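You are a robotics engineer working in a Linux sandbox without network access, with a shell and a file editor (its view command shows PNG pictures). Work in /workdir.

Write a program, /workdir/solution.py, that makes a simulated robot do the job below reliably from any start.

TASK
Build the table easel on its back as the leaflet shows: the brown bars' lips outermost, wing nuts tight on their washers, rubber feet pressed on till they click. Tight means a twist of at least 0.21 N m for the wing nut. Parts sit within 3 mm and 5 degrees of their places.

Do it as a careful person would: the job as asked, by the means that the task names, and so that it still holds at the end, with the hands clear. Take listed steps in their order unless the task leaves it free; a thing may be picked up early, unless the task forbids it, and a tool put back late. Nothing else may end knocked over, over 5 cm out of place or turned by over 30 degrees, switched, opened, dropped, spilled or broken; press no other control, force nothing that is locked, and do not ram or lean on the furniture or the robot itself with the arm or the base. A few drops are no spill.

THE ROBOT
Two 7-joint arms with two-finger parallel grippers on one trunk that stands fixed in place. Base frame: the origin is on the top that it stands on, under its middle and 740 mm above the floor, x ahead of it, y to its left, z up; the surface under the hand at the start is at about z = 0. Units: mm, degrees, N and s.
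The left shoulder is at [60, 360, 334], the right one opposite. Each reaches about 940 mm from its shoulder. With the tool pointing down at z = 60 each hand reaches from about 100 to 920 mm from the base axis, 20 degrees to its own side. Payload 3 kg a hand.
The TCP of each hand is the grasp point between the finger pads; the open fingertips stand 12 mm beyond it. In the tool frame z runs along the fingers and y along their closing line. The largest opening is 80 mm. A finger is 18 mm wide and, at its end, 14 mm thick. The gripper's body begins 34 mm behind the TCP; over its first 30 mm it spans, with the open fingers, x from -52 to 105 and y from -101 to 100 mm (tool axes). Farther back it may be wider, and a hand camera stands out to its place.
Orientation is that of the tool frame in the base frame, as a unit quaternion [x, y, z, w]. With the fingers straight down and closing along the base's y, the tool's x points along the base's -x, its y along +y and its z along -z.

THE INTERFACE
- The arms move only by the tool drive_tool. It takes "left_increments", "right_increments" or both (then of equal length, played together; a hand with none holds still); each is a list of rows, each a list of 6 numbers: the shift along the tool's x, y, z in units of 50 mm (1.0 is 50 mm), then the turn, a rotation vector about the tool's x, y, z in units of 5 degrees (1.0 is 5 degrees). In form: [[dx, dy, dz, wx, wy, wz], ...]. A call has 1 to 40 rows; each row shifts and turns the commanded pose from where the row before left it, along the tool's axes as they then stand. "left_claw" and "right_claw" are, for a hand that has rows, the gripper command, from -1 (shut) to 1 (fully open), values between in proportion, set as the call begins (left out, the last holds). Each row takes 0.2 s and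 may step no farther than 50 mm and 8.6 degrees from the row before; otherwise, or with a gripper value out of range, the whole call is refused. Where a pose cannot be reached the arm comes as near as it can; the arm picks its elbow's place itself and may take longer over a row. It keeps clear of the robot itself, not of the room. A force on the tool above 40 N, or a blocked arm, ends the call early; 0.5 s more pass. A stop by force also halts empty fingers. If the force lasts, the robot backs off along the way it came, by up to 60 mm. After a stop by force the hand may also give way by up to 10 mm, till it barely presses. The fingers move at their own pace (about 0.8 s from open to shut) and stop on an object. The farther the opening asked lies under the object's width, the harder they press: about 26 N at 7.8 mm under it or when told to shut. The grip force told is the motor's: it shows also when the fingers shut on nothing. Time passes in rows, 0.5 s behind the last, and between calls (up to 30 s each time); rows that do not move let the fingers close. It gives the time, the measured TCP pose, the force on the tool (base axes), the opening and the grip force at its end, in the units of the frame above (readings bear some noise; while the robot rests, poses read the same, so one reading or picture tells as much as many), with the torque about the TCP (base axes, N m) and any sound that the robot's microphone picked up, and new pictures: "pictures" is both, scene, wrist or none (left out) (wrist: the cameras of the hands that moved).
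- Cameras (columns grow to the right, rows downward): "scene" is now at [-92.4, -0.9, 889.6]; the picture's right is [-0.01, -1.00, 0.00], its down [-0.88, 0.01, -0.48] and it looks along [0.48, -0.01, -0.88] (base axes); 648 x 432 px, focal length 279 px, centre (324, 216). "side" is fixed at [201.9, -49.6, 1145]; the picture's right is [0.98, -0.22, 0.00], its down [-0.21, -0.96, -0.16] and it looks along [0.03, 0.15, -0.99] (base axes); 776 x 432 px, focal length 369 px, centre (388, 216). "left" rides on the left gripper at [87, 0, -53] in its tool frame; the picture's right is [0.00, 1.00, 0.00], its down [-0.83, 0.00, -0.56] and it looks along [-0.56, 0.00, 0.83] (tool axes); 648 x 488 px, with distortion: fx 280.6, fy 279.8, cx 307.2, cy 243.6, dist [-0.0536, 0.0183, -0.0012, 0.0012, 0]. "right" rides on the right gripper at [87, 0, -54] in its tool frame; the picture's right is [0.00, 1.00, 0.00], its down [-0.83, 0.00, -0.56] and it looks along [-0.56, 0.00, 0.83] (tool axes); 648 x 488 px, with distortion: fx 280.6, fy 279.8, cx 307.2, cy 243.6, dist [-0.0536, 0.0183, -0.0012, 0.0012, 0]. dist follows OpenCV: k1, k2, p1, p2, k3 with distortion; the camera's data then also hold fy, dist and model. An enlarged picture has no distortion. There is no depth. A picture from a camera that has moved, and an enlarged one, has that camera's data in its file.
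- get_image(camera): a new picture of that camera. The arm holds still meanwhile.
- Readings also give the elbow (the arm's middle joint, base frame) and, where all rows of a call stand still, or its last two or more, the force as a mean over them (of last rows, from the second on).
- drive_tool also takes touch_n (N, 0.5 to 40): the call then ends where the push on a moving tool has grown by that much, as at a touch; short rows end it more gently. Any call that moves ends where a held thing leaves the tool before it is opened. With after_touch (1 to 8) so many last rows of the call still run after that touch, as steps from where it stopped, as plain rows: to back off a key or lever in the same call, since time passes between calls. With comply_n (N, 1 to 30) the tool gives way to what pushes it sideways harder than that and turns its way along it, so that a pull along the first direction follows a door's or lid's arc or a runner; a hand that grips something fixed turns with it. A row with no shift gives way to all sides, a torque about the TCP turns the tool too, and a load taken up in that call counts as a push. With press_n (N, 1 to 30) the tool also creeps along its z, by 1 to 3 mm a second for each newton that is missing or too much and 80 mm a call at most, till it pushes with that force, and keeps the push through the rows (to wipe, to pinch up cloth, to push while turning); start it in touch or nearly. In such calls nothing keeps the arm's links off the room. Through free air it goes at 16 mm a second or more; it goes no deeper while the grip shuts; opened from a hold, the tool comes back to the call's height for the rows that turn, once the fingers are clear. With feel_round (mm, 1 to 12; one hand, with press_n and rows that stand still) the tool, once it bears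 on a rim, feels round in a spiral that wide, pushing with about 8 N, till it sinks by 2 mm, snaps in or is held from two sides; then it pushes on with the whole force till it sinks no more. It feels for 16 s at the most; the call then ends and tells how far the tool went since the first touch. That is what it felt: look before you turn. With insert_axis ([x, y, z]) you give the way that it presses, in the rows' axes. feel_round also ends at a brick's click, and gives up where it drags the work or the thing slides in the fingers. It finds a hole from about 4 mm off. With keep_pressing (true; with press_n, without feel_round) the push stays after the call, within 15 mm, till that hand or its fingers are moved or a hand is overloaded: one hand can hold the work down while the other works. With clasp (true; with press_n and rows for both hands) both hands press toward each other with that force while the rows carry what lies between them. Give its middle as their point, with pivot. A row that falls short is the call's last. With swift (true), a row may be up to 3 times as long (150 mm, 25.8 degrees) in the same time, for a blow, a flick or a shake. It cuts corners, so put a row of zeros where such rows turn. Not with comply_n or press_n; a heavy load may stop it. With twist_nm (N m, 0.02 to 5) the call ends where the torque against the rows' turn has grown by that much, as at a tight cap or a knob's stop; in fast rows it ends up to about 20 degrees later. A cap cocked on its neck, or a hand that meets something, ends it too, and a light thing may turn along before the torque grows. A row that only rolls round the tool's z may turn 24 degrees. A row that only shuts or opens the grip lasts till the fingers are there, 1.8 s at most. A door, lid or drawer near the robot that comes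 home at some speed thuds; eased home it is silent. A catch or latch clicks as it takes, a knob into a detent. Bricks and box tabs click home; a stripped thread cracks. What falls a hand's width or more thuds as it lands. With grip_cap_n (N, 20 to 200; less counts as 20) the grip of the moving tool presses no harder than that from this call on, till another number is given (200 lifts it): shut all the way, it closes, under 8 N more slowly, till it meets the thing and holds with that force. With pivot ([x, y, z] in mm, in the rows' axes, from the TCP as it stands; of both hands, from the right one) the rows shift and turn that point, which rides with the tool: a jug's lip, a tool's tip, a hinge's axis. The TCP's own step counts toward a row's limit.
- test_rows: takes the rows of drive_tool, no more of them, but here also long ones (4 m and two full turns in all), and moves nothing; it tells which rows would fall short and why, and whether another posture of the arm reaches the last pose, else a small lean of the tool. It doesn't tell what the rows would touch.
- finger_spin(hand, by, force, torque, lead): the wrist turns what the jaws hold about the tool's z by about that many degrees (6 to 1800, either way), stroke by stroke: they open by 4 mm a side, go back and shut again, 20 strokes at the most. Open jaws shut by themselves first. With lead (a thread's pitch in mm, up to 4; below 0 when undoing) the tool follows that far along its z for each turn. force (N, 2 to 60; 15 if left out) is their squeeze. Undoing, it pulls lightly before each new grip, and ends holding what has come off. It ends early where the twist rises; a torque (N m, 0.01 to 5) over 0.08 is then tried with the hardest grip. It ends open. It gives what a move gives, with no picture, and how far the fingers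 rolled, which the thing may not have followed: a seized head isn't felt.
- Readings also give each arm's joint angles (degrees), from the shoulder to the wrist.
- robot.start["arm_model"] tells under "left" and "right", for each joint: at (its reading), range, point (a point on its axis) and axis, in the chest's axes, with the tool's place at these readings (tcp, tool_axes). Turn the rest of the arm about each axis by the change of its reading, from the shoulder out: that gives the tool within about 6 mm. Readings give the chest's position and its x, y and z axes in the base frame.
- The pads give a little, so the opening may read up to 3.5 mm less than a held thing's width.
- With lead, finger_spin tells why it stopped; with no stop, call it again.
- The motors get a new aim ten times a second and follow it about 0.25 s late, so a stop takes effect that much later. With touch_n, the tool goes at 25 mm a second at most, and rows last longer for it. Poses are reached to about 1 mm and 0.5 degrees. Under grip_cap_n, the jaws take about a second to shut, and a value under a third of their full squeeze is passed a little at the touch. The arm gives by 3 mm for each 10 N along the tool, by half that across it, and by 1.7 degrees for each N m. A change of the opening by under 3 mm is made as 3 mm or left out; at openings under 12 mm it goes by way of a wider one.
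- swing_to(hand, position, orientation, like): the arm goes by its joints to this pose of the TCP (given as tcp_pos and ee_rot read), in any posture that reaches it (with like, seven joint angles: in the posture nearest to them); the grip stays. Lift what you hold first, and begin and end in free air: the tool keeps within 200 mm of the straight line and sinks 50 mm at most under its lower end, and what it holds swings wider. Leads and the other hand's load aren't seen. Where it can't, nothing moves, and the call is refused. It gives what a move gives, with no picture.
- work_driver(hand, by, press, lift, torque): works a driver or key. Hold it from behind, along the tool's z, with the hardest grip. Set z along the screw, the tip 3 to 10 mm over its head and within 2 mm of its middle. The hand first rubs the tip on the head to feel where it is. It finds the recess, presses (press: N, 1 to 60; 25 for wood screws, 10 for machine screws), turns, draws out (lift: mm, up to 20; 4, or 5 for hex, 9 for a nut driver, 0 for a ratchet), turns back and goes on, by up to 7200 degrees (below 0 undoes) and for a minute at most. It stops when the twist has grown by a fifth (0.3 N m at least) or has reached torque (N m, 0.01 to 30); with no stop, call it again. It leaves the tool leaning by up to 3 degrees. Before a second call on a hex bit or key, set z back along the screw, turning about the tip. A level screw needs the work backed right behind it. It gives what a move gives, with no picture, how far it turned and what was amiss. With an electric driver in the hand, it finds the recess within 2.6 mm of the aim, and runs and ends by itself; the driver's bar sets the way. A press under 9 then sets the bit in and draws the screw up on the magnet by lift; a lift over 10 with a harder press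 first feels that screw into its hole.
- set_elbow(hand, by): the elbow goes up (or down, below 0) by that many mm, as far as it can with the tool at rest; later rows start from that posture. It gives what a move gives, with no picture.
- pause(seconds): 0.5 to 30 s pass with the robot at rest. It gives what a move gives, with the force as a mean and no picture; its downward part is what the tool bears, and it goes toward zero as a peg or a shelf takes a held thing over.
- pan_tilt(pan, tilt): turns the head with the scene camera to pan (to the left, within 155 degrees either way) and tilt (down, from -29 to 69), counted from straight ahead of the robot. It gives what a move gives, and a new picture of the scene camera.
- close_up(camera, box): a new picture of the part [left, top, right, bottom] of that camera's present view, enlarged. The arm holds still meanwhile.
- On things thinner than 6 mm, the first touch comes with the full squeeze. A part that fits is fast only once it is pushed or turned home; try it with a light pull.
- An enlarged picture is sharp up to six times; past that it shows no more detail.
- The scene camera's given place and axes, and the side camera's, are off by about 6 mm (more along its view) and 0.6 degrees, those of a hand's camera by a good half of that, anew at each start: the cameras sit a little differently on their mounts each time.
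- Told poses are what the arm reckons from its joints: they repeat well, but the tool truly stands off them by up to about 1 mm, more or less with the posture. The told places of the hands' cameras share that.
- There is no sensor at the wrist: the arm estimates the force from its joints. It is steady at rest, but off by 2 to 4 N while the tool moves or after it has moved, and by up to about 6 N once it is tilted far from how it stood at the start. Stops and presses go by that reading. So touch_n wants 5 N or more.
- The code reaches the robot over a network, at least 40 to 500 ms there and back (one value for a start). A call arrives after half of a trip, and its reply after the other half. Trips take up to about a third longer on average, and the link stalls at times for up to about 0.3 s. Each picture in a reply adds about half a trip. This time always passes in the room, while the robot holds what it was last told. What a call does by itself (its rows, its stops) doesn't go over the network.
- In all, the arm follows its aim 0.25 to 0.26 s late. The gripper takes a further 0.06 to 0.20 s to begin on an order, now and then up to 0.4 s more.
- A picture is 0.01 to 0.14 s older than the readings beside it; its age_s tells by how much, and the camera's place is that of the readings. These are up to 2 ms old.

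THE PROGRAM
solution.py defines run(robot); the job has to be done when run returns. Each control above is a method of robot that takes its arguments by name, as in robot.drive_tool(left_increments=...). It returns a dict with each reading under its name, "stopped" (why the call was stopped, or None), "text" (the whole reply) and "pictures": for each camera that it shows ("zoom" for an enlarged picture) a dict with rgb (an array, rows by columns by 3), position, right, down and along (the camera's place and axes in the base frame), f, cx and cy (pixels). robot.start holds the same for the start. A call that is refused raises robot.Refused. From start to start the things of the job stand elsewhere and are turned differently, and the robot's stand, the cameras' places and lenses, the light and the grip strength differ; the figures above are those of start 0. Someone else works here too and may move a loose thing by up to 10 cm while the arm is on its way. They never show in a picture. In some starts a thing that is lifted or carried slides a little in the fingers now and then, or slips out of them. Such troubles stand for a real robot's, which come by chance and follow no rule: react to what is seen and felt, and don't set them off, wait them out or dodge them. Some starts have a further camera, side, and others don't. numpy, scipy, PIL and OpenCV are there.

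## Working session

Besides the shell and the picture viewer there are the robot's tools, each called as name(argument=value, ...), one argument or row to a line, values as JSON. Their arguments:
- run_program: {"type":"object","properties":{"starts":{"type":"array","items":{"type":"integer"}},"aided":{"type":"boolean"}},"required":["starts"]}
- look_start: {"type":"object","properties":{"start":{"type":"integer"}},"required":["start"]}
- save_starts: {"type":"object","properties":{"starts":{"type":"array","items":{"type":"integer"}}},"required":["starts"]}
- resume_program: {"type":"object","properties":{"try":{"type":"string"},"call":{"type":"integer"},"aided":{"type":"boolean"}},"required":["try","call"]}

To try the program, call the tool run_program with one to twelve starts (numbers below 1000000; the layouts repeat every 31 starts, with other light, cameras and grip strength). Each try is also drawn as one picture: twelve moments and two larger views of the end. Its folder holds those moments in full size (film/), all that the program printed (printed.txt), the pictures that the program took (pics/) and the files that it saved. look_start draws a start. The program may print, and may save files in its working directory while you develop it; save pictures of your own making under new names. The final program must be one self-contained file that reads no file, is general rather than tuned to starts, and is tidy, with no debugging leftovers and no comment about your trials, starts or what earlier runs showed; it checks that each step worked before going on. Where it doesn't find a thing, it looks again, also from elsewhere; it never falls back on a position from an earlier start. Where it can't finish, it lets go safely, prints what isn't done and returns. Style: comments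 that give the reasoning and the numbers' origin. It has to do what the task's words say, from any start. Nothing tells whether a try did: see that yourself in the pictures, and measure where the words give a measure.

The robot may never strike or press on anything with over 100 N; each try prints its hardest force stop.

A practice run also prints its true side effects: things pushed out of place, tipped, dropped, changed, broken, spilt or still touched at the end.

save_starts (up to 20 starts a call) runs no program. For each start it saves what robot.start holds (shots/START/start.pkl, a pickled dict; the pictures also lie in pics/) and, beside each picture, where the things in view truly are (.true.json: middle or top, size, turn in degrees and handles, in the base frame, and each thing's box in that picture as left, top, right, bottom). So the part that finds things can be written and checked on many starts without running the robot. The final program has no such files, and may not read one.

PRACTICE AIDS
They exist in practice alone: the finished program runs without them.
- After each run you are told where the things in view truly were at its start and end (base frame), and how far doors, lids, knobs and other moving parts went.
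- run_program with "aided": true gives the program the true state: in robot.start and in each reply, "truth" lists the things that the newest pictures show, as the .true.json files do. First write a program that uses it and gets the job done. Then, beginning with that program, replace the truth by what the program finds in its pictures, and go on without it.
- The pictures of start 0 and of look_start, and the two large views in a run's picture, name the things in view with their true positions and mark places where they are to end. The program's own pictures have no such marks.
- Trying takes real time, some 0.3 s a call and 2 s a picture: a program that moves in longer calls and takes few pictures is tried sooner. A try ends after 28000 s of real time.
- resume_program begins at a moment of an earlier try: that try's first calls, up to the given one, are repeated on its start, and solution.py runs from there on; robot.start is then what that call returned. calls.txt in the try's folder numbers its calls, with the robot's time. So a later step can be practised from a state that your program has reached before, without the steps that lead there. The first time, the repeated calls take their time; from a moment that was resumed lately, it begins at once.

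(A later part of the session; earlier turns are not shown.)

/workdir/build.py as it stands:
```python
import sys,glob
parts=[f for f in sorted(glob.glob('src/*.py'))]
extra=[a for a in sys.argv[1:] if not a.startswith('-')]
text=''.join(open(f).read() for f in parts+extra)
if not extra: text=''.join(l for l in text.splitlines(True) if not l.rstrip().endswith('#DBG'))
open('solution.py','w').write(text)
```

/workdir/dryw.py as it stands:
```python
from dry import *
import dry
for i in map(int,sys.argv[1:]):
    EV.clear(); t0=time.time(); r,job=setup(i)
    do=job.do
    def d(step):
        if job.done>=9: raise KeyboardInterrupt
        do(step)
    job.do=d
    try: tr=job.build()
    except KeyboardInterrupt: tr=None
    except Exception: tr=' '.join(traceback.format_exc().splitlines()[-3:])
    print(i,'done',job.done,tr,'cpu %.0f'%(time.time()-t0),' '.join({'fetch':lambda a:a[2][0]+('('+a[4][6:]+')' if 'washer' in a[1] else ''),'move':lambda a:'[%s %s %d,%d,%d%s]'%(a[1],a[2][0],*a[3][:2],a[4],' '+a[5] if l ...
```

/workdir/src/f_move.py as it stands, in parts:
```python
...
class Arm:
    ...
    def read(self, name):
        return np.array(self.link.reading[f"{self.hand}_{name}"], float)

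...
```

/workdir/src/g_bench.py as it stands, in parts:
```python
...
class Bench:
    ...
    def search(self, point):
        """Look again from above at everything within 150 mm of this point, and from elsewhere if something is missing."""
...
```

```bash
cd /workdir; mv runs/041_start281/views.pkl runs/041_start281/views_resumed.pkl; cat > t54.py <<'EOF'
import glob,re
for f in sorted(glob.glob('runs/03[4-9]*/log.txt')+glob.glob('runs/04[02]*/log.txt')):
    L=open(f).read().splitlines()
    for i,l in enumerate(L):
        m=re.search(r'fetch washer.* 17.8.*costs ([0-9.]+)',l)
        if m and float(m[1])>=3:
            out=[]
            for k in L[i+1:i+14]:
                if 'STEP' in k: break
                w=k.split()
                if w[2]=='grip': out.append('grip '+w[3])
                if w[2]=='TROUBLE': out.append(' '.join(w[2:])); break
                if w[2]=='depth': out.append('d%.1f/%.1f'%(float(w[3]),float(w[4])))
                if w[2]=='felt': out.append('felt')
                if w[2]=='in': out.append(re.sub(r'\s+',' ',k.split('washer')[1]))
                if w[2]=='on': out.append('on '+w[-1])
            print(f[5:18],m[1],' | '.join(out)[:230])
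EOF
python t54.py; OMP_NUM_THREADS=1 timeout 560 python dryw.py 2 3 5 7 | grep -v NOYAW | cut -c1-300
```

```text
034_start192/ 3.0 grip 16.9 |  [ 0.58 0.01 0.08 -0.18 -0.88 0. ] 0.88 | d7.1/6.4 |  [ 0.59 0.02 0.08 -0.14 -0.7 -0. ] 0.88 | on 1.00
034_start196/ 3.0 grip 16.5 |  [ 0.1 0.03 -0.06 0.13 0.74 -0. ] 0.72 | d6.9/6.2 |  [ 0.15 0.03 -0.02 0.11 -0.14 -0. ] 0.87 | on 1.00
034_start214/ 4.0 grip 16.5 |  [ 0.23 0.04 0.07 -0.12 -1.07 -0. ] 0.98 | d8.3/7.5 |  [ 0.23 0.02 0.06 -0.08 -0.81 0. ] 0.90 | on 1.00
035_start218/ 3.0 grip 16.7 |  [ 0.6 0.03 0.06 -0.29 -0.77 -0. ] 0.95 | d7.3/6.1 |  [ 0.16 0.04 0.02 -0.28 -0.53 0. ] 0.84 | on 1.00
035_start218/ 4.0 grip 15.8 |  [-0.19 0.05 -0.01 0.05 0.2 -0. ] 0.76 | d0.8/7.4 | felt |  [-0.11 0. 0.01 -0.02 0.01 0. ] 0.76 | on 1.00
035_start245/ 4.0 grip 15.9 |  [ 0.58 0.06 0.18 -0.28 -0.92 0. ] 0.69 | d0.8/5.6 | felt |  [ 0.4 0.01 0.16 -0.41 -1.45 0. ] 0.90 | on 1.00
036_start264/ 3.0 grip 16.8 |  [ 1.01 0.03 0.32 0.44 -0.15 -0. ] 0.75 | d1.1/7.3 | felt |  [ 0.68 -0.02 0.26 0.46 -0.23 0. ] 0.93 | on 0.97
036_start269/ 3.0 grip 16.9 |  [ 0.12 -0.03 0.05 -0.29 -0.57 -0. ] 0.93 | d7.3/6.4 |  [ 0.04 0.01 0.06 -0.35 -0.58 0. ] 0.90 | on 1.00
036_start270/ 4.5 TROUBLE the washer was not where it had been
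036_start270/ 4.5 grip 16.8 |  [-0.07 -0.01 0.09 -0.1 -1.49 0. ] 0.91 | d5.1/4.7 |  [ 0. -0.02 0.1 -0.09 -1.67 0. ] 1.00 | on 1.00
040_start281/ 3.2 TROUBLE the left arm found no way
040_start281/ 4.0 grip 16.5 |  [ 0.78 0.34 0.19 -0.14 0.09 0. ] 0.60 | d2.6/7.3 | d2.7/7.3 | felt |  [ 1.6 0.51 0.4 -0.1 0.48 -0. ] 0.51 | on 0.92
040_start288/ 3.0 grip 17.0 |  [ 0.48 0. 0.12 0.51 -0.15 0. ] 0.78 | d0.6/6.2 | felt |  [ 1.02 0.02 0.3 -0.24 -3.66 0. ] 0.87 | on 0.98
040_start300/ 3.0 grip 16.8 |  [ 0.37 0.01 0.09 -0.23 -0.95 -0. ] 0.94 | d6.7/5.7 |  [ 0.12 -0.01 0.06 -0.27 -0.81 -0. ] 0.89 | on 1.00
040_start301/ 3.0 TROUBLE the washer had been moved
040_start301/ 4.0 grip 15.6 |  [ 0.97 0.19 0.4 0.14 -4.97 0. ] 0.80 | d0.8/7.9 | felt |  [ 0.97 -0.3 0.39 0.08 -5.23 -0. ] 0.86 | on 0.96
040_start305/ 4.0 grip 16.1 |  [ 1.25 -0.05 0.33 0.02 0.17 -0. ] 0.70 | d7.7/7.2 |  [ 0.87 -0.04 0.25 -0.03 -0.29 -0. ] 0.76 | on 1.00
042_start1001 3.0 grip 16.8 |  [-0.34 0.03 0.04 0.2 -1.31 -0. ] 1.00 | d7.1/6.6 |  [-0.13 -0.01 0.06 0.2 -1.46 -0. ] 0.91 | on 1.00
042_start1002 4.5 grip 16.0 |  [-0.07 -0.01 0.09 -0.04 -1.59 0. ] 1.00 | d6.2/5.3 |  [-0.04 -0.12 0.09 -0.01 -2.09 0. ] 1.00 | on 1.00
042_start1004 3.0 grip 16.8 |  [ 0.13 0.01 0.06 0.36 -0.89 -0. ] 0.98 | d7.3/6.3 |  [ 0.08 0.01 0.06 0.3 -1.16 -0. ] 0.90 | on 1.00
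042_start1005 3.0 grip 16.9 |  [-0.19 -0.02 0.04 0.27 -0.7 -0. ] 1.00 | d7.7/6.1 |  [-0.05 -0.02 0.05 0.2 -0.67 -0. ] 0.91 | on 1.00
042_start1008 3.0 grip 16.9 |  [ 0.1 0.01 0.06 0.36 -0.7 -0. ] 0.97 | d6.3/5.6 |  [ 0.03 -0.01 0.06 0.27 -0.76 0. ] 0.94 | on 1.00
2 done 9 None cpu 29 [frame r 300,120,-120] l l l r [bar r 358,-65,135 makeshift 24/0 slack 0] r [frame r 250,80,-149] l(0.0 0.3 0.1) l(1.5 0.3 1.8) l(1.5 0.8 0.2) l(2.2 2.3 0.6)
3 done 9 None cpu 27 [frame r 300,200,-120] l r l r r [frame r 400,400,-90] l(0.0 0.3 0.0) l(1.5 0.3 1.0) l(0.0 0.3 0.0) l(0.0 0.3 5.4)
5 done 9 None cpu 10 [frame r 300,40,-120] l r l r r l(0.0 0.2 0.1) l(0.0 0.3 5.4) l(0.0 0.3 0.2) l(0.0 0.3 0.2)
7 done 9 None cpu 7 [frame r 325,80,-90] l r l r r l(0.0 0.3 0.0) r(1.5 3.1 0.3) l(0.0 0.3 0.1) l(0.0 0.3 0.2)
```

```bash
cd /workdir && python build.py && wc -l solution.py && grep -n -i "DBG\|note(\|tag\b\|truth" solution.py | head; python -c "import ast;ast.parse(open('solution.py').read());import importlib.util as u;s=u.spec_from_file_location('s','solution.py');m=u.module_from_spec(s);s.loader.exec_module(m);print('ok',m.run)"; cp -r src src_043; cp solution.py sol_clean_b.py; grep -n "open(\|imwrite\|\.save(" solution.py | head
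```

```text
2824 solution.py
ok <function run at 0x7f84ef4d4900>
```

run_program(
  starts=[1012,1013,1014,1015,1016,1017,1018,1019,1020,1021,1022,1023],
)

```text
start 1012: the program ran to its end; ended at 1836 s after 980 calls; force stops 0; side effects: none; picture: runs/043_start1012/film.png
truly, at the start (base frame, mm): easel back frame middle [257.0, 140.0, 25.0], turned -61.0 degrees; easel leg middle [318.0, 309.0, 6.0], turned 7.0 degrees; easel leg middle [353.0, 365.0, 6.0], turned 7.0 degrees; easel mast middle [426.0, 448.0, 6.0], turned 6.0 degrees; canvas ledge middle [579.0, -302.0, 16.0], turned 101.0 degrees; top clamp bar middle [425.0, -270.0, 12.0], turned 137.0 degrees; easel washer middle [242.0, -192.0, 18.0], turned 90.0 degrees; easel washer middle [242.0, -244.0, 18.0], turned 90.0 degrees; easel washer middle [242.0, -296.0, 18.0], turned 90.0 degrees; easel washer middle [242.0, -348.0, 18.0], turned 90.0 degrees; wing nut middle [314.0, -480.0, 9.0], turned 29.0 degrees; wing nut middle [423.0, -183.0, 9.0], turned 62.0 degrees; wing nut middle [154.0, -231.0, 9.0], turned -67.0 degrees; wing nut middle [242.0, -443.0, 9.0], turned -3.0 degrees; rubber foot middle [360.0, -58.0, 10.0], turned 43.0 degrees; rubber foot middle [425.0, -27.0, 10.0], turned 164.0 degrees
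truly, at the end (base frame, mm): easel back frame middle [450.0, -356.0, 25.0], turned 91.0 degrees; easel leg middle [389.0, -382.0, 20.0], turned -172.0 degrees; easel leg middle [511.0, -379.0, 20.0], turned 158.0 degrees; easel mast middle [449.0, -318.0, 20.0], turned 91.0 degrees; canvas ledge middle [451.0, -443.0, 42.0], turned 1.0 degrees; top clamp bar middle [448.0, -269.0, 38.0], turned 1.0 degrees; easel washer middle [377.0, -445.0, 39.0], turned 91.0 degrees; easel washer middle [526.0, -442.0, 39.0], turned -89.0 degrees; easel washer middle [411.0, -270.0, 39.0], turned -67.0 degrees; easel washer middle [485.0, -268.0, 39.0], turned -106.0 degrees; wing nut middle [411.0, -269.0, 48.0], turned 90.0 degrees; wing nut middle [377.0, -445.0, 48.0], turned -88.0 degrees; wing nut middle [485.0, -268.0, 48.0], turned 97.0 degrees; wing nut middle [527.0, -442.0, 48.0], turned -88.0 degrees; rubber foot middle [540.0, -505.0, 20.0], turned 13.0 degrees; rubber foot middle [364.0, -509.0, 20.0], turned -11.0 degrees
The easel is built.

start 1013: the program ran to its end; ended at 1502 s after 970 calls; force stops 0; side effects: none; picture: runs/043_start1013/film.png
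truly, at the start (base frame, mm): easel back frame middle [265.0, -162.0, 25.0], turned -6.0 degrees; easel leg middle [338.0, 16.0, 6.0], turned 0.0 degrees; easel leg middle [344.0, 82.0, 6.0], turned -1.0 degrees; easel mast middle [360.0, 157.0, 6.0], turned -170.0 degrees; canvas ledge middle [73.0, -518.0, 16.0], turned 108.0 degrees; top clamp bar middle [425.0, -736.0, 12.0], turned -9.0 degrees; easel washer middle [264.0, -501.0, 18.0], turned 93.0 degrees; easel washer middle [267.0, -553.0, 18.0], turned 93.0 degrees; easel washer middle [269.0, -604.0, 18.0], turned 93.0 degrees; easel washer middle [272.0, -656.0, 18.0], turned 93.0 degrees; wing nut middle [405.0, -211.0, 9.0], turned -2.0 degrees; wing nut middle [518.0, -517.0, 9.0], turned -125.0 degrees; wing nut middle [366.0, -380.0, 9.0], turned 142.0 degrees; wing nut middle [246.0, -291.0, 9.0], turned 24.0 degrees; rubber foot middle [360.0, -295.0, 10.0], turned 18.0 degrees; rubber foot middle [382.0, -657.0, 19.0], turned -146.0 degrees
truly, at the end (base frame, mm): easel back frame middle [251.0, 1.0, 25.0], turned -180.0 degrees; easel leg middle [275.0, -60.0, 20.0], turned -85.0 degrees; easel leg middle [275.0, 62.0, 20.0], turned -78.0 degrees; easel mast middle [213.0, 0.0, 20.0], turned -180.0 degrees; canvas ledge middle [338.0, 1.0, 42.0], turned 90.0 degrees; top clamp bar middle [162.0, 0.0, 38.0], turned 90.0 degrees; wing nut middle [338.0, -74.0, 48.0], turned 179.0 degrees; wing nut middle [163.0, 38.0, 48.0], turned -156.0 degrees; wing nut middle [163.0, -36.0, 48.0], turned -3.0 degrees; wing nut middle [338.0, 76.0, 48.0], turned 154.0 degrees; rubber foot middle [402.0, -86.0, 20.0], turned 78.0 degrees; rubber foot middle [401.0, 90.0, 20.0], turned 102.0 degrees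; palette leaflet middle [529.0, 580.0, 133.0], turned -90.0 degrees; watercolour palette middle [295.0, 580.0, 15.0], turned -90.0 degrees; fittings board middle [316.0, -576.0, 9.0], turned -87.0 degrees; teal paint pan middle [310.0, 385.0, 6.0], turned -98.0 degrees
The easel is built.

start 1014: the program ran to its end; ended at 1874 s after 1114 calls; force stops 0; side effects: none; picture: runs/043_start1014/film.png
truly, at the start (base frame, mm): easel back frame middle [312.0, -41.0, 25.0], turned -38.0 degrees; easel leg middle [354.0, 210.0, 6.0], turned 3.0 degrees; easel leg middle [258.0, 259.0, 6.0], turned 8.0 degrees; easel mast middle [210.0, 145.0, 6.0], turned 169.0 degrees; canvas ledge middle [428.0, -401.0, 16.0], turned 80.0 degrees; top clamp bar middle [600.0, -379.0, 12.0], turned 8.0 degrees; easel washer middle [238.0, -297.0, 18.0], turned 91.0 degrees; easel washer middle [239.0, -349.0, 18.0], turned 91.0 degrees; easel washer middle [240.0, -401.0, 18.0], turned 91.0 degrees; easel washer middle [240.0, -453.0, 18.0], turned 91.0 degrees; wing nut middle [136.0, -518.0, 9.0], turned 146.0 degrees; wing nut middle [331.0, -440.0, 18.0], turned -40.0 degrees; wing nut middle [180.0, -225.0, 9.0], turned 28.0 degrees; wing nut middle [340.0, -229.0, 9.0], turned -4.0 degrees; rubber foot middle [393.0, -261.0, 10.0], turned -26.0 degrees; rubber foot middle [266.0, -220.0, 10.0], turned -73.0 degrees
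truly, at the end (base frame, mm): easel back frame middle [273.0, -81.0, 25.0], turned -150.0 degrees; easel leg middle [325.0, -122.0, 20.0], turned 33.0 degrees; easel leg middle [264.0, -16.0, 20.0], turned -34.0 degrees; easel mast middle [241.0, -99.0, 20.0], turned -150.0 degrees; canvas ledge middle [349.0, -38.0, 42.0], turned 120.0 degrees; top clamp bar middle [197.0, -123.0, 38.0], turned 120.0 degrees; easel washer middle [386.0, -103.0, 39.0], turned 52.0 degrees; easel washer middle [312.0, 28.0, 39.0], turned -18.0 degrees; easel washer middle [215.0, -156.0, 39.0], turned -170.0 degrees; easel washer middle [178.0, -92.0, 39.0], turned 31.0 degrees; wing nut middle [215.0, -157.0, 48.0], turned -154.0 degrees; wing nut middle [312.0, 27.0, 48.0], turned 49.0 degrees; wing nut middle [386.0, -103.0, 48.0], turned -147.0 degrees; wing nut middle [179.0, -92.0, 48.0], turned -147.0 degrees; rubber foot middle [360.0, 71.0, 20.0], turned 132.0 degrees; rubber foot middle [448.0, -83.0, 20.0], turned 108.0 degrees
The easel is built.

start 1015: the program ran to its end; ended at 2168 s after 1124 calls; force stops 1, the hardest at 40 N; side effects: none; picture: runs/043_start1015/film.png
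truly, at the start (base frame, mm): easel back frame middle [261.0, 152.0, 25.0], turned 179.0 degrees; easel leg middle [295.0, 303.0, 6.0], turned -3.0 degrees; easel leg middle [416.0, 359.0, 6.0], turned 5.0 degrees; easel mast middle [416.0, 432.0, 6.0], turned -7.0 degrees; canvas ledge middle [292.0, -42.0, 16.0], turned 9.0 degrees; top clamp bar middle [605.0, -236.0, 12.0], turned 80.0 degrees; easel washer middle [250.0, -187.0, 18.0], turned 110.0 degrees; easel washer middle [268.0, -236.0, 18.0], turned 110.0 degrees; easel washer middle [286.0, -284.0, 18.0], turned 110.0 degrees; easel washer middle [304.0, -333.0, 18.0], turned 110.0 degrees; wing nut middle [411.0, 33.0, 9.0], turned 95.0 degrees; wing nut middle [394.0, -445.0, 9.0], turned -87.0 degrees; wing nut middle [113.0, -144.0, 9.0], turned -133.0 degrees; wing nut middle [380.0, -206.0, 18.0], turned -133.0 degrees; rubber foot middle [490.0, -412.0, 10.0], turned 165.0 degrees; rubber foot middle [357.0, -145.0, 19.0], turned -14.0 degrees
truly, at the end (base frame, mm): easel back frame middle [250.0, 159.0, 25.0], turned 90.0 degrees; easel leg middle [189.0, 134.0, 20.0], turned -166.0 degrees; easel leg middle [311.0, 135.0, 20.0], turned -175.0 degrees; easel mast middle [250.0, 197.0, 20.0], turned 90.0 degrees; canvas ledge middle [251.0, 72.0, 42.0], turned 0.0 degrees; top clamp bar middle [250.0, 247.0, 38.0], turned 0.0 degrees; easel washer middle [175.0, 72.0, 39.0], turned 90.0 degrees; easel washer middle [325.0, 71.0, 39.0], turned 91.0 degrees; easel washer middle [213.0, 247.0, 39.0], turned 90.0 degrees; easel washer middle [287.0, 247.0, 39.0], turned 91.0 degrees; wing nut middle [213.0, 247.0, 48.0], turned -90.0 degrees; wing nut middle [325.0, 72.0, 48.0], turned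 -87.0 degrees; wing nut middle [175.0, 72.0, 48.0], turned -79.0 degrees; wing nut middle [287.0, 247.0, 48.0], turned -86.0 degrees; rubber foot middle [339.0, 9.0, 20.0], turned -168.0 degrees; rubber foot middle [161.0, 8.0, 20.0], turned -12.0 degrees
The easel is built.

start 1016: the program ran to its end; ended at 1743 s after 1084 calls; force stops 1, the hardest at 40 N; side effects: none; picture: runs/043_start1016/film.png
truly, at the start (base frame, mm): easel back frame middle [338.0, 194.0, 25.0], turned -167.0 degrees; easel leg middle [285.0, 363.0, 6.0], turned 7.0 degrees; easel leg middle [328.0, 447.0, 6.0], turned 1.0 degrees; easel mast middle [254.0, 539.0, 6.0], turned 165.0 degrees; canvas ledge middle [214.0, 0.0, 16.0], turned -160.0 degrees; top clamp bar middle [507.0, -223.0, 12.0], turned -101.0 degrees; easel washer middle [242.0, -92.0, 18.0], turned 90.0 degrees; easel washer middle [242.0, -144.0, 18.0], turned 90.0 degrees; easel washer middle [242.0, -196.0, 18.0], turned 90.0 degrees; easel washer middle [242.0, -248.0, 18.0], turned 90.0 degrees; wing nut middle [412.0, -109.0, 9.0], turned 4.0 degrees; wing nut middle [340.0, -18.0, 9.0], turned 118.0 degrees; wing nut middle [278.0, -253.0, 18.0], turned 75.0 degrees; wing nut middle [177.0, -268.0, 9.0], turned 171.0 degrees; rubber foot middle [404.0, -267.0, 10.0], turned 11.0 degrees; rubber foot middle [147.0, -120.0, 10.0], turned 13.0 degrees
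truly, at the end (base frame, mm): easel back frame middle [300.0, 120.0, 25.0], turned 90.0 degrees; easel leg middle [239.0, 96.0, 20.0], turned 152.0 degrees; easel leg middle [361.0, 96.0, 20.0], turned 164.0 degrees; easel mast middle [300.0, 158.0, 20.0], turned 90.0 degrees; canvas ledge middle [300.0, 33.0, 42.0], turned 0.0 degrees; top clamp bar middle [300.0, 208.0, 38.0], turned 0.0 degrees; easel washer middle [225.0, 33.0, 39.0], turned 91.0 degrees; easel washer middle [376.0, 33.0, 39.0], turned 63.0 degrees; easel washer middle [263.0, 208.0, 39.0], turned 89.0 degrees; easel washer middle [337.0, 208.0, 39.0], turned -91.0 degrees; wing nut middle [375.0, 33.0, 48.0], turned -106.0 degrees; wing nut middle [225.0, 33.0, 48.0], turned 73.0 degrees; wing nut middle [263.0, 208.0, 48.0], turned 96.0 degrees; wing nut middle [337.0, 208.0, 48.0], turned -86.0 degrees; rubber foot middle [388.0, -30.0, 20.0], turned -168.0 degrees; rubber foot middle [211.0, -31.0, 20.0], turned -12.0 degrees
The easel is built.

start 1017: the program ran to its end; ended at 2100 s after 1228 calls; force stops 0; side effects: none; picture: runs/043_start1017/film.png
truly, at the start (base frame, mm): easel back frame middle [265.0, 35.0, 25.0], turned -178.0 degrees; easel leg middle [247.0, 202.0, 6.0], turned 7.0 degrees; easel leg middle [469.0, 297.0, 6.0], turned 19.0 degrees; easel mast middle [490.0, 475.0, 6.0], turned 174.0 degrees; canvas ledge middle [519.0, -327.0, 16.0], turned -43.0 degrees; top clamp bar middle [220.0, -452.0, 12.0], turned -78.0 degrees; easel washer middle [240.0, -185.0, 18.0], turned 91.0 degrees; easel washer middle [241.0, -237.0, 18.0], turned 91.0 degrees; easel washer middle [242.0, -289.0, 18.0], turned 91.0 degrees; easel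 washer middle [243.0, -341.0, 18.0], turned 91.0 degrees; wing nut middle [334.0, -107.0, 9.0], turned 99.0 degrees; wing nut middle [537.0, -223.0, 9.0], turned 77.0 degrees; wing nut middle [344.0, -355.0, 18.0], turned 96.0 degrees; wing nut middle [115.0, 1.0, 9.0], turned 141.0 degrees; rubber foot middle [408.0, -326.0, 10.0], turned 45.0 degrees; rubber foot middle [355.0, -256.0, 19.0], turned 47.0 degrees
truly, at the end (base frame, mm): easel back frame middle [374.0, 401.0, 25.0], turned 31.0 degrees; easel leg middle [322.0, 441.0, 20.0], turned 136.0 degrees; easel leg middle [384.0, 335.0, 20.0], turned 120.0 degrees; easel mast middle [406.0, 420.0, 20.0], turned 31.0 degrees; canvas ledge middle [299.0, 357.0, 42.0], turned -59.0 degrees; top clamp bar middle [449.0, 445.0, 38.0], turned -59.0 degrees; easel washer middle [261.0, 421.0, 39.0], turned -150.0 degrees; easel washer middle [338.0, 292.0, 39.0], turned -150.0 degrees; easel washer middle [431.0, 478.0, 39.0], turned -99.0 degrees; easel washer middle [469.0, 414.0, 39.0], turned 161.0 degrees; wing nut middle [431.0, 477.0, 48.0], turned 30.0 degrees; wing nut middle [337.0, 292.0, 48.0], turned -1.0 degrees; wing nut middle [468.0, 414.0, 48.0], turned 30.0 degrees; wing nut middle [261.0, 421.0, 48.0], turned -101.0 degrees; rubber foot middle [289.0, 248.0, 20.0], turned 133.0 degrees; rubber foot middle [199.0, 400.0, 20.0], turned 108.0 degrees
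The easel is built.

start 1018: the program ran to its end; ended at 1460 s after 942 calls; force stops 0; side effects: none; picture: runs/043_start1018/film.png
truly, at the start (base frame, mm): easel back frame middle [213.0, -183.0, 25.0], turned 75.0 degrees; easel leg middle [416.0, -15.0, 6.0], turned 13.0 degrees; easel leg middle [303.0, 56.0, 6.0], turned 5.0 degrees; easel mast middle [482.0, 136.0, 6.0], turned 14.0 degrees; canvas ledge middle [397.0, -600.0, 16.0], turned 95.0 degrees; top clamp bar middle [488.0, -585.0, 12.0], turned -103.0 degrees; easel washer middle [231.0, -529.0, 18.0], turned 93.0 degrees; easel washer middle [233.0, -580.0, 18.0], turned 93.0 degrees; easel washer middle [236.0, -632.0, 18.0], turned 93.0 degrees; easel washer middle [238.0, -684.0, 18.0], turned 93.0 degrees; wing nut middle [314.0, -340.0, 9.0], turned -61.0 degrees; wing nut middle [141.0, -543.0, 9.0], turned 155.0 degrees; wing nut middle [574.0, -625.0, 9.0], turned -31.0 degrees; wing nut middle [349.0, -585.0, 18.0], turned 84.0 degrees; rubber foot middle [82.0, -627.0, 10.0], turned -23.0 degrees; rubber foot middle [372.0, -379.0, 10.0], turned 150.0 degrees
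truly, at the end (base frame, mm): easel back frame middle [250.0, 0.0, 25.0], turned -180.0 degrees; easel leg middle [276.0, -60.0, 20.0], turned -61.0 degrees; easel leg middle [275.0, 62.0, 20.0], turned 93.0 degrees; easel mast middle [213.0, 0.0, 20.0], turned -179.0 degrees; canvas ledge middle [338.0, 0.0, 42.0], turned 90.0 degrees; top clamp bar middle [163.0, 0.0, 38.0], turned 90.0 degrees; easel washer middle [338.0, -74.0, 39.0], turned 4.0 degrees; easel washer middle [338.0, 76.0, 39.0], turned 0.0 degrees; easel washer middle [163.0, -37.0, 39.0], turned 0.0 degrees; easel washer middle [163.0, 37.0, 39.0], turned 0.0 degrees; wing nut middle [338.0, -74.0, 48.0], turned -3.0 degrees; wing nut middle [337.0, 76.0, 48.0], turned 177.0 degrees; wing nut middle [163.0, -37.0, 48.0], turned -5.0 degrees; wing nut middle [162.0, 37.0, 48.0], turned 178.0 degrees; rubber foot middle [401.0, 90.0, 20.0], turned -77.0 degrees; rubber foot middle [402.0, -87.0, 20.0], turned -102.0 degrees
The easel is built.

start 1019: the program ran to its end; ended at 1737 s after 1054 calls; force stops 0; side effects: none; picture: runs/043_start1019/film.png
truly, at the start (base frame, mm): easel back frame middle [221.0, 93.0, 25.0], turned -143.0 degrees; easel leg middle [469.0, 285.0, 6.0], turned 9.0 degrees; easel leg middle [282.0, 349.0, 6.0], turned -5.0 degrees; easel mast middle [388.0, 490.0, 6.0], turned -3.0 degrees; canvas ledge middle [478.0, -289.0, 16.0], turned 172.0 degrees; top clamp bar middle [123.0, -152.0, 12.0], turned -98.0 degrees; easel washer middle [242.0, -192.0, 18.0], turned 90.0 degrees; easel washer middle [242.0, -244.0, 18.0], turned 90.0 degrees; easel washer middle [242.0, -296.0, 18.0], turned 90.0 degrees; easel washer middle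 [242.0, -348.0, 18.0], turned 90.0 degrees; wing nut middle [349.0, -275.0, 18.0], turned 124.0 degrees; wing nut middle [232.0, -131.0, 9.0], turned -62.0 degrees; wing nut middle [422.0, -401.0, 9.0], turned 41.0 degrees; wing nut middle [334.0, -93.0, 9.0], turned -119.0 degrees; rubber foot middle [479.0, -372.0, 10.0], turned -176.0 degrees; rubber foot middle [290.0, -84.0, 10.0], turned -68.0 degrees
truly, at the end (base frame, mm): easel back frame middle [224.0, -80.0, 25.0], turned -150.0 degrees; easel leg middle [277.0, -120.0, 20.0], turned -57.0 degrees; easel leg middle [214.0, -15.0, 20.0], turned -64.0 degrees; easel mast middle [192.0, -99.0, 20.0], turned -149.0 degrees; canvas ledge middle [299.0, -36.0, 42.0], turned 121.0 degrees; top clamp bar middle [149.0, -125.0, 38.0], turned 120.0 degrees; easel washer middle [338.0, -100.0, 39.0], turned 52.0 degrees; wing nut middle [130.0, -93.0, 48.0], turned 30.0 degrees; wing nut middle [338.0, -100.0, 48.0], turned 26.0 degrees; wing nut middle [262.0, 29.0, 48.0], turned -153.0 degrees; wing nut middle [168.0, -156.0, 48.0], turned -152.0 degrees; rubber foot middle [310.0, 72.0, 20.0], turned 133.0 degrees; rubber foot middle [400.0, -80.0, 20.0], turned 108.0 degrees; watercolour brush middle [386.0, 640.0, 15.0], turned 0.0 degrees; black paint pan middle [303.0, 559.0, 6.0], turned -92.0 degrees; blue paint pan middle [306.0, 626.0, 6.0], turned -90.0 degrees
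The easel is built.

start 1020: the program ran to its end; ended at 1784 s after 1052 calls; force stops 1, the hardest at 40 N; side effects: none; picture: runs/043_start1020/film.png
truly, at the start (base frame, mm): easel back frame middle [230.0, 108.0, 25.0], turned 79.0 degrees; easel leg middle [311.0, 302.0, 6.0], turned -1.0 degrees; easel leg middle [349.0, 354.0, 6.0], turned -1.0 degrees; easel mast middle [335.0, 474.0, 6.0], turned 165.0 degrees; canvas ledge middle [450.0, -265.0, 16.0], turned -82.0 degrees; top clamp bar middle [411.0, 9.0, 12.0], turned -80.0 degrees; easel washer middle [242.0, -192.0, 18.0], turned 90.0 degrees; easel washer middle [242.0, -244.0, 18.0], turned 90.0 degrees; easel washer middle [242.0, -296.0, 18.0], turned 90.0 degrees; easel washer middle [242.0, -348.0, 18.0], turned 90.0 degrees; wing nut middle [110.0, -218.0, 9.0], turned 107.0 degrees; wing nut middle [131.0, -141.0, 9.0], turned 138.0 degrees; wing nut middle [370.0, -180.0, 11.0], turned -19.0 degrees; wing nut middle [451.0, -403.0, 9.0], turned 80.0 degrees; rubber foot middle [272.0, -128.0, 10.0], turned 121.0 degrees; rubber foot middle [376.0, -229.0, 8.0], turned 97.0 degrees
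truly, at the end (base frame, mm): easel back frame middle [477.0, -359.0, 25.0], turned 90.0 degrees; easel leg middle [416.0, -384.0, 20.0], turned 152.0 degrees; easel leg middle [539.0, -384.0, 20.0], turned -174.0 degrees; easel mast middle [477.0, -321.0, 20.0], turned 90.0 degrees; canvas ledge middle [477.0, -446.0, 42.0], turned 0.0 degrees; top clamp bar middle [478.0, -272.0, 38.0], turned 0.0 degrees; easel washer middle [402.0, -446.0, 39.0], turned 89.0 degrees; easel washer middle [551.0, -447.0, 39.0], turned 89.0 degrees; easel washer middle [441.0, -272.0, 39.0], turned -65.0 degrees; easel washer middle [514.0, -272.0, 39.0], turned -69.0 degrees; wing nut middle [515.0, -272.0, 48.0], turned 85.0 degrees; wing nut middle [551.0, -447.0, 48.0], turned -94.0 degrees; wing nut middle [401.0, -446.0, 48.0], turned 85.0 degrees; wing nut middle [441.0, -271.0, 48.0], turned 111.0 degrees; rubber foot middle [388.0, -510.0, 20.0], turned 168.0 degrees; rubber foot middle [566.0, -510.0, 20.0], turned 12.0 degrees
The easel is built.

start 1021: the program ran to its end; ended at 1690 s after 1019 calls; force stops 0; side effects: none; picture: runs/043_start1021/film.png
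truly, at the start (base frame, mm): easel back frame middle [262.0, -355.0, 25.0], turned 8.0 degrees; easel leg middle [396.0, -178.0, 6.0], turned 2.0 degrees; easel leg middle [348.0, -135.0, 6.0], turned 5.0 degrees; easel mast middle [242.0, -55.0, 6.0], turned 164.0 degrees; canvas ledge middle [501.0, -759.0, 16.0], turned 174.0 degrees; top clamp bar middle [349.0, -594.0, 12.0], turned 82.0 degrees; easel washer middle [242.0, -692.0, 18.0], turned 90.0 degrees; easel washer middle [242.0, -744.0, 18.0], turned 90.0 degrees; easel washer middle [242.0, -796.0, 18.0], turned 90.0 degrees; easel washer middle [242.0, -848.0, 18.0], turned 90.0 degrees; wing nut middle [324.0, -676.0, 18.0], turned -165.0 degrees; wing nut middle [286.0, -580.0, 9.0], turned -178.0 degrees; wing nut middle [410.0, -419.0, 9.0], turned 115.0 degrees; wing nut middle [409.0, -596.0, 9.0], turned 95.0 degrees; rubber foot middle [150.0, -519.0, 10.0], turned 5.0 degrees; rubber foot middle [256.0, -933.0, 10.0], turned 160.0 degrees
truly, at the end (base frame, mm): easel back frame middle [301.0, -79.0, 25.0], turned 180.0 degrees; easel leg middle [326.0, -18.0, 20.0], turned -98.0 degrees; easel leg middle [326.0, -141.0, 20.0], turned -92.0 degrees; easel mast middle [264.0, -79.0, 20.0], turned -180.0 degrees; canvas ledge middle [388.0, -79.0, 42.0], turned 90.0 degrees; top clamp bar middle [213.0, -78.0, 38.0], turned 89.0 degrees; easel washer middle [388.0, -154.0, 39.0], turned 0.0 degrees; easel washer middle [389.0, -4.0, 39.0], turned -179.0 degrees; easel washer middle [213.0, -116.0, 39.0], turned 180.0 degrees; easel washer middle [213.0, -42.0, 39.0], turned 177.0 degrees; wing nut middle [214.0, -42.0, 48.0], turned 178.0 degrees; wing nut middle [388.0, -155.0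, 48.0], turned -4.0 degrees; wing nut middle [389.0, -5.0, 48.0], turned 169.0 degrees; wing nut middle [213.0, -116.0, 48.0], turned -180.0 degrees; rubber foot middle [452.0, -168.0, 20.0], turned -102.0 degrees; rubber foot middle [452.0, 9.0, 20.0], turned 102.0 degrees
The easel is built.

start 1022: the program ran to its end; ended at 1676 s after 1086 calls; force stops 0; side effects: none; picture: runs/043_start1022/film.png
truly, at the start (base frame, mm): easel back frame middle [295.0, 127.0, 25.0], turned -124.0 degrees; easel leg middle [396.0, 315.0, 6.0], turned 7.0 degrees; easel leg middle [319.0, 400.0, 6.0], turned 13.0 degrees; easel mast middle [306.0, 475.0, 6.0], turned 6.0 degrees; canvas ledge middle [425.0, -236.0, 16.0], turned -92.0 degrees; top clamp bar middle [514.0, -259.0, 12.0], turned 179.0 degrees; easel washer middle [250.0, -197.0, 18.0], turned 88.0 degrees; easel washer middle [248.0, -249.0, 18.0], turned 88.0 degrees; easel washer middle [246.0, -301.0, 18.0], turned 88.0 degrees; easel washer middle [243.0, -353.0, 18.0], turned 88.0 degrees; wing nut middle [374.0, -64.0, 9.0], turned -143.0 degrees; wing nut middle [425.0, -65.0, 9.0], turned 84.0 degrees; wing nut middle [333.0, -106.0, 9.0], turned 91.0 degrees; wing nut middle [155.0, -243.0, 9.0], turned 144.0 degrees; rubber foot middle [199.0, -445.0, 10.0], turned -93.0 degrees; rubber foot middle [316.0, -441.0, 10.0], turned -93.0 degrees
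truly, at the end (base frame, mm): easel back frame middle [250.0, -79.0, 25.0], turned -150.0 degrees; easel leg middle [302.0, -121.0, 20.0], turned 91.0 degrees; easel leg middle [241.0, -14.0, 20.0], turned 120.0 degrees; easel mast middle [217.0, -98.0, 20.0], turned -150.0 degrees; canvas ledge middle [325.0, -36.0, 42.0], turned 120.0 degrees; top clamp bar middle [174.0, -122.0, 38.0], turned 119.0 degrees; easel washer middle [363.0, -101.0, 39.0], turned -121.0 degrees; easel washer middle [289.0, 30.0, 39.0], turned -150.0 degrees; easel washer middle [192.0, -155.0, 39.0], turned 53.0 degrees; easel washer middle [155.0, -90.0, 39.0], turned -84.0 degrees; wing nut middle [363.0, -101.0, 48.0], turned -144.0 degrees; wing nut middle [193.0, -155.0, 48.0], turned -154.0 degrees; wing nut middle [289.0, 29.0, 48.0], turned 33.0 degrees; wing nut middle [156.0, -91.0, 48.0], turned 28.0 degrees; rubber foot middle [338.0, 73.0, 20.0], turned 132.0 degrees; rubber foot middle [425.0, -83.0, 20.0], turned 107.0 degrees
The easel is built.

start 1023: the program ran to its end; ended at 1749 s after 951 calls; force stops 0; side effects: none; picture: runs/043_start1023/film.png
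truly, at the start (base frame, mm): easel back frame middle [207.0, 146.0, 25.0], turned -34.0 degrees; easel leg middle [370.0, 345.0, 6.0], turned -11.0 degrees; easel leg middle [354.0, 415.0, 6.0], turned 3.0 degrees; easel mast middle [413.0, 478.0, 6.0], turned -170.0 degrees; canvas ledge middle [419.0, -198.0, 16.0], turned -93.0 degrees; top clamp bar middle [482.0, -211.0, 12.0], turned -108.0 degrees; easel washer middle [242.0, -142.0, 18.0], turned 90.0 degrees; easel washer middle [242.0, -194.0, 18.0], turned 90.0 degrees; easel washer middle [242.0, -246.0, 18.0], turned 90.0 degrees; easel washer middle [242.0, -298.0, 18.0], turned 90.0 degrees; wing nut middle [379.0, -18.0, 9.0], turned -94.0 degrees; wing nut middle [512.0, -343.0, 9.0], turned -103.0 degrees; wing nut middle [450.0, -319.0, 9.0], turned -179.0 degrees; wing nut middle [207.0, -368.0, 9.0], turned 138.0 degrees; rubber foot middle [102.0, -181.0, 10.0], turned 97.0 degrees; rubber foot middle [187.0, -60.0, 10.0], turned 169.0 degrees
truly, at the end (base frame, mm): easel back frame middle [452.0, -318.0, 25.0], turned 88.0 degrees; easel leg middle [390.0, -341.0, 20.0], turned 167.0 degrees; easel leg middle [513.0, -344.0, 20.0], turned 179.0 degrees; easel mast middle [453.0, -280.0, 20.0], turned 88.0 degrees; canvas ledge middle [449.0, -405.0, 42.0], turned -2.0 degrees; top clamp bar middle [455.0, -231.0, 38.0], turned -1.0 degrees; easel washer middle [374.0, -403.0, 39.0], turned 84.0 degrees; easel washer middle [524.0, -407.0, 39.0], turned -151.0 degrees; easel washer middle [418.0, -229.0, 39.0], turned 89.0 degrees; easel washer middle [492.0, -232.0, 39.0], turned -66.0 degrees; wing nut middle [374.0, -403.0, 48.0], turned -76.0 degrees; wing nut middle [418.0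, -229.0, 48.0], turned 108.0 degrees; wing nut middle [524.0, -408.0, 48.0], turned -80.0 degrees; wing nut middle [492.0, -231.0, 48.0], turned -76.0 degrees; rubber foot middle [359.0, -466.0, 20.0], turned 166.0 degrees; rubber foot middle [537.0, -471.0, 20.0], turned -169.0 degrees
The easel is built.
```

```bash
cd /workdir && for s in 1013 1019; do ls runs/043_start$s; ls runs/043_start$s/film; ls runs/043_start$s/pics | tail -30; done; for s in $(seq 1012 1023); do echo "== $s"; cat runs/043_start$s/printed.txt; done; head -5 runs/043_start1013/calls.txt
```

```text
calls.txt
film
film.png
pics
printed.txt
solution.py
00_0s.png
01_50s.png
02_99s.png
03_155s.png
04_244s.png
05_376s.png
06_518s.png
07_674s.png
08_833s.png
09_1030s.png
10_1271s.png
11_1502s.png
881_zoom.json
881_zoom.png
882_zoom.json
882_zoom.png
883_zoom.json
883_zoom.png
890_zoom.json
890_zoom.png
896_zoom.json
896_zoom.png
906_zoom.json
906_zoom.png
911_zoom.json
911_zoom.png
920_zoom.json
920_zoom.png
926_zoom.json
926_zoom.png
933_zoom.json
933_zoom.png
958_zoom.json
958_zoom.png
964_zoom.json
964_zoom.png
974_zoom.json
974_zoom.png
984_zoom.json
984_zoom.png
999_zoom.json
999_zoom.png
calls.txt
film
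film.png
pics
printed.txt
solution.py
00_0s.png
01_49s.png
02_96s.png
03_169s.png
04_260s.png
05_407s.png
06_590s.png
07_730s.png
08_919s.png
09_1196s.png
10_1471s.png
11_1737s.png
845_zoom.json
845_zoom.png
860_zoom.json
860_zoom.png
867_zoom.json
867_zoom.png
876_zoom.json
876_zoom.png
877_zoom.json
877_zoom.png
878_zoom.json
878_zoom.png
885_zoom.json
885_zoom.png
889_zoom.json
889_zoom.png
898_zoom.json
898_zoom.png
910_zoom.json
910_zoom.png
955_zoom.json
955_zoom.png
969_zoom.json
969_zoom.png
975_zoom.json
975_zoom.png
985_zoom.json
985_zoom.png
990_zoom.json
990_zoom.png
== 1012
The easel is built.
== 1013
The easel is built.
== 1014
The easel is built.
== 1015
The easel is built.
== 1016
The easel is built.
== 1017
The easel is built.
== 1018
The easel is built.
== 1019
The easel is built.
== 1020
The easel is built.
== 1021
The easel is built.
== 1022
The easel is built.
== 1023
The easel is built.
1 1.0 s drive_tool
2 2.6 s drive_tool
3 2.6 s test_rows
4 8.0 s drive_tool
5 10.1 s drive_tool
```

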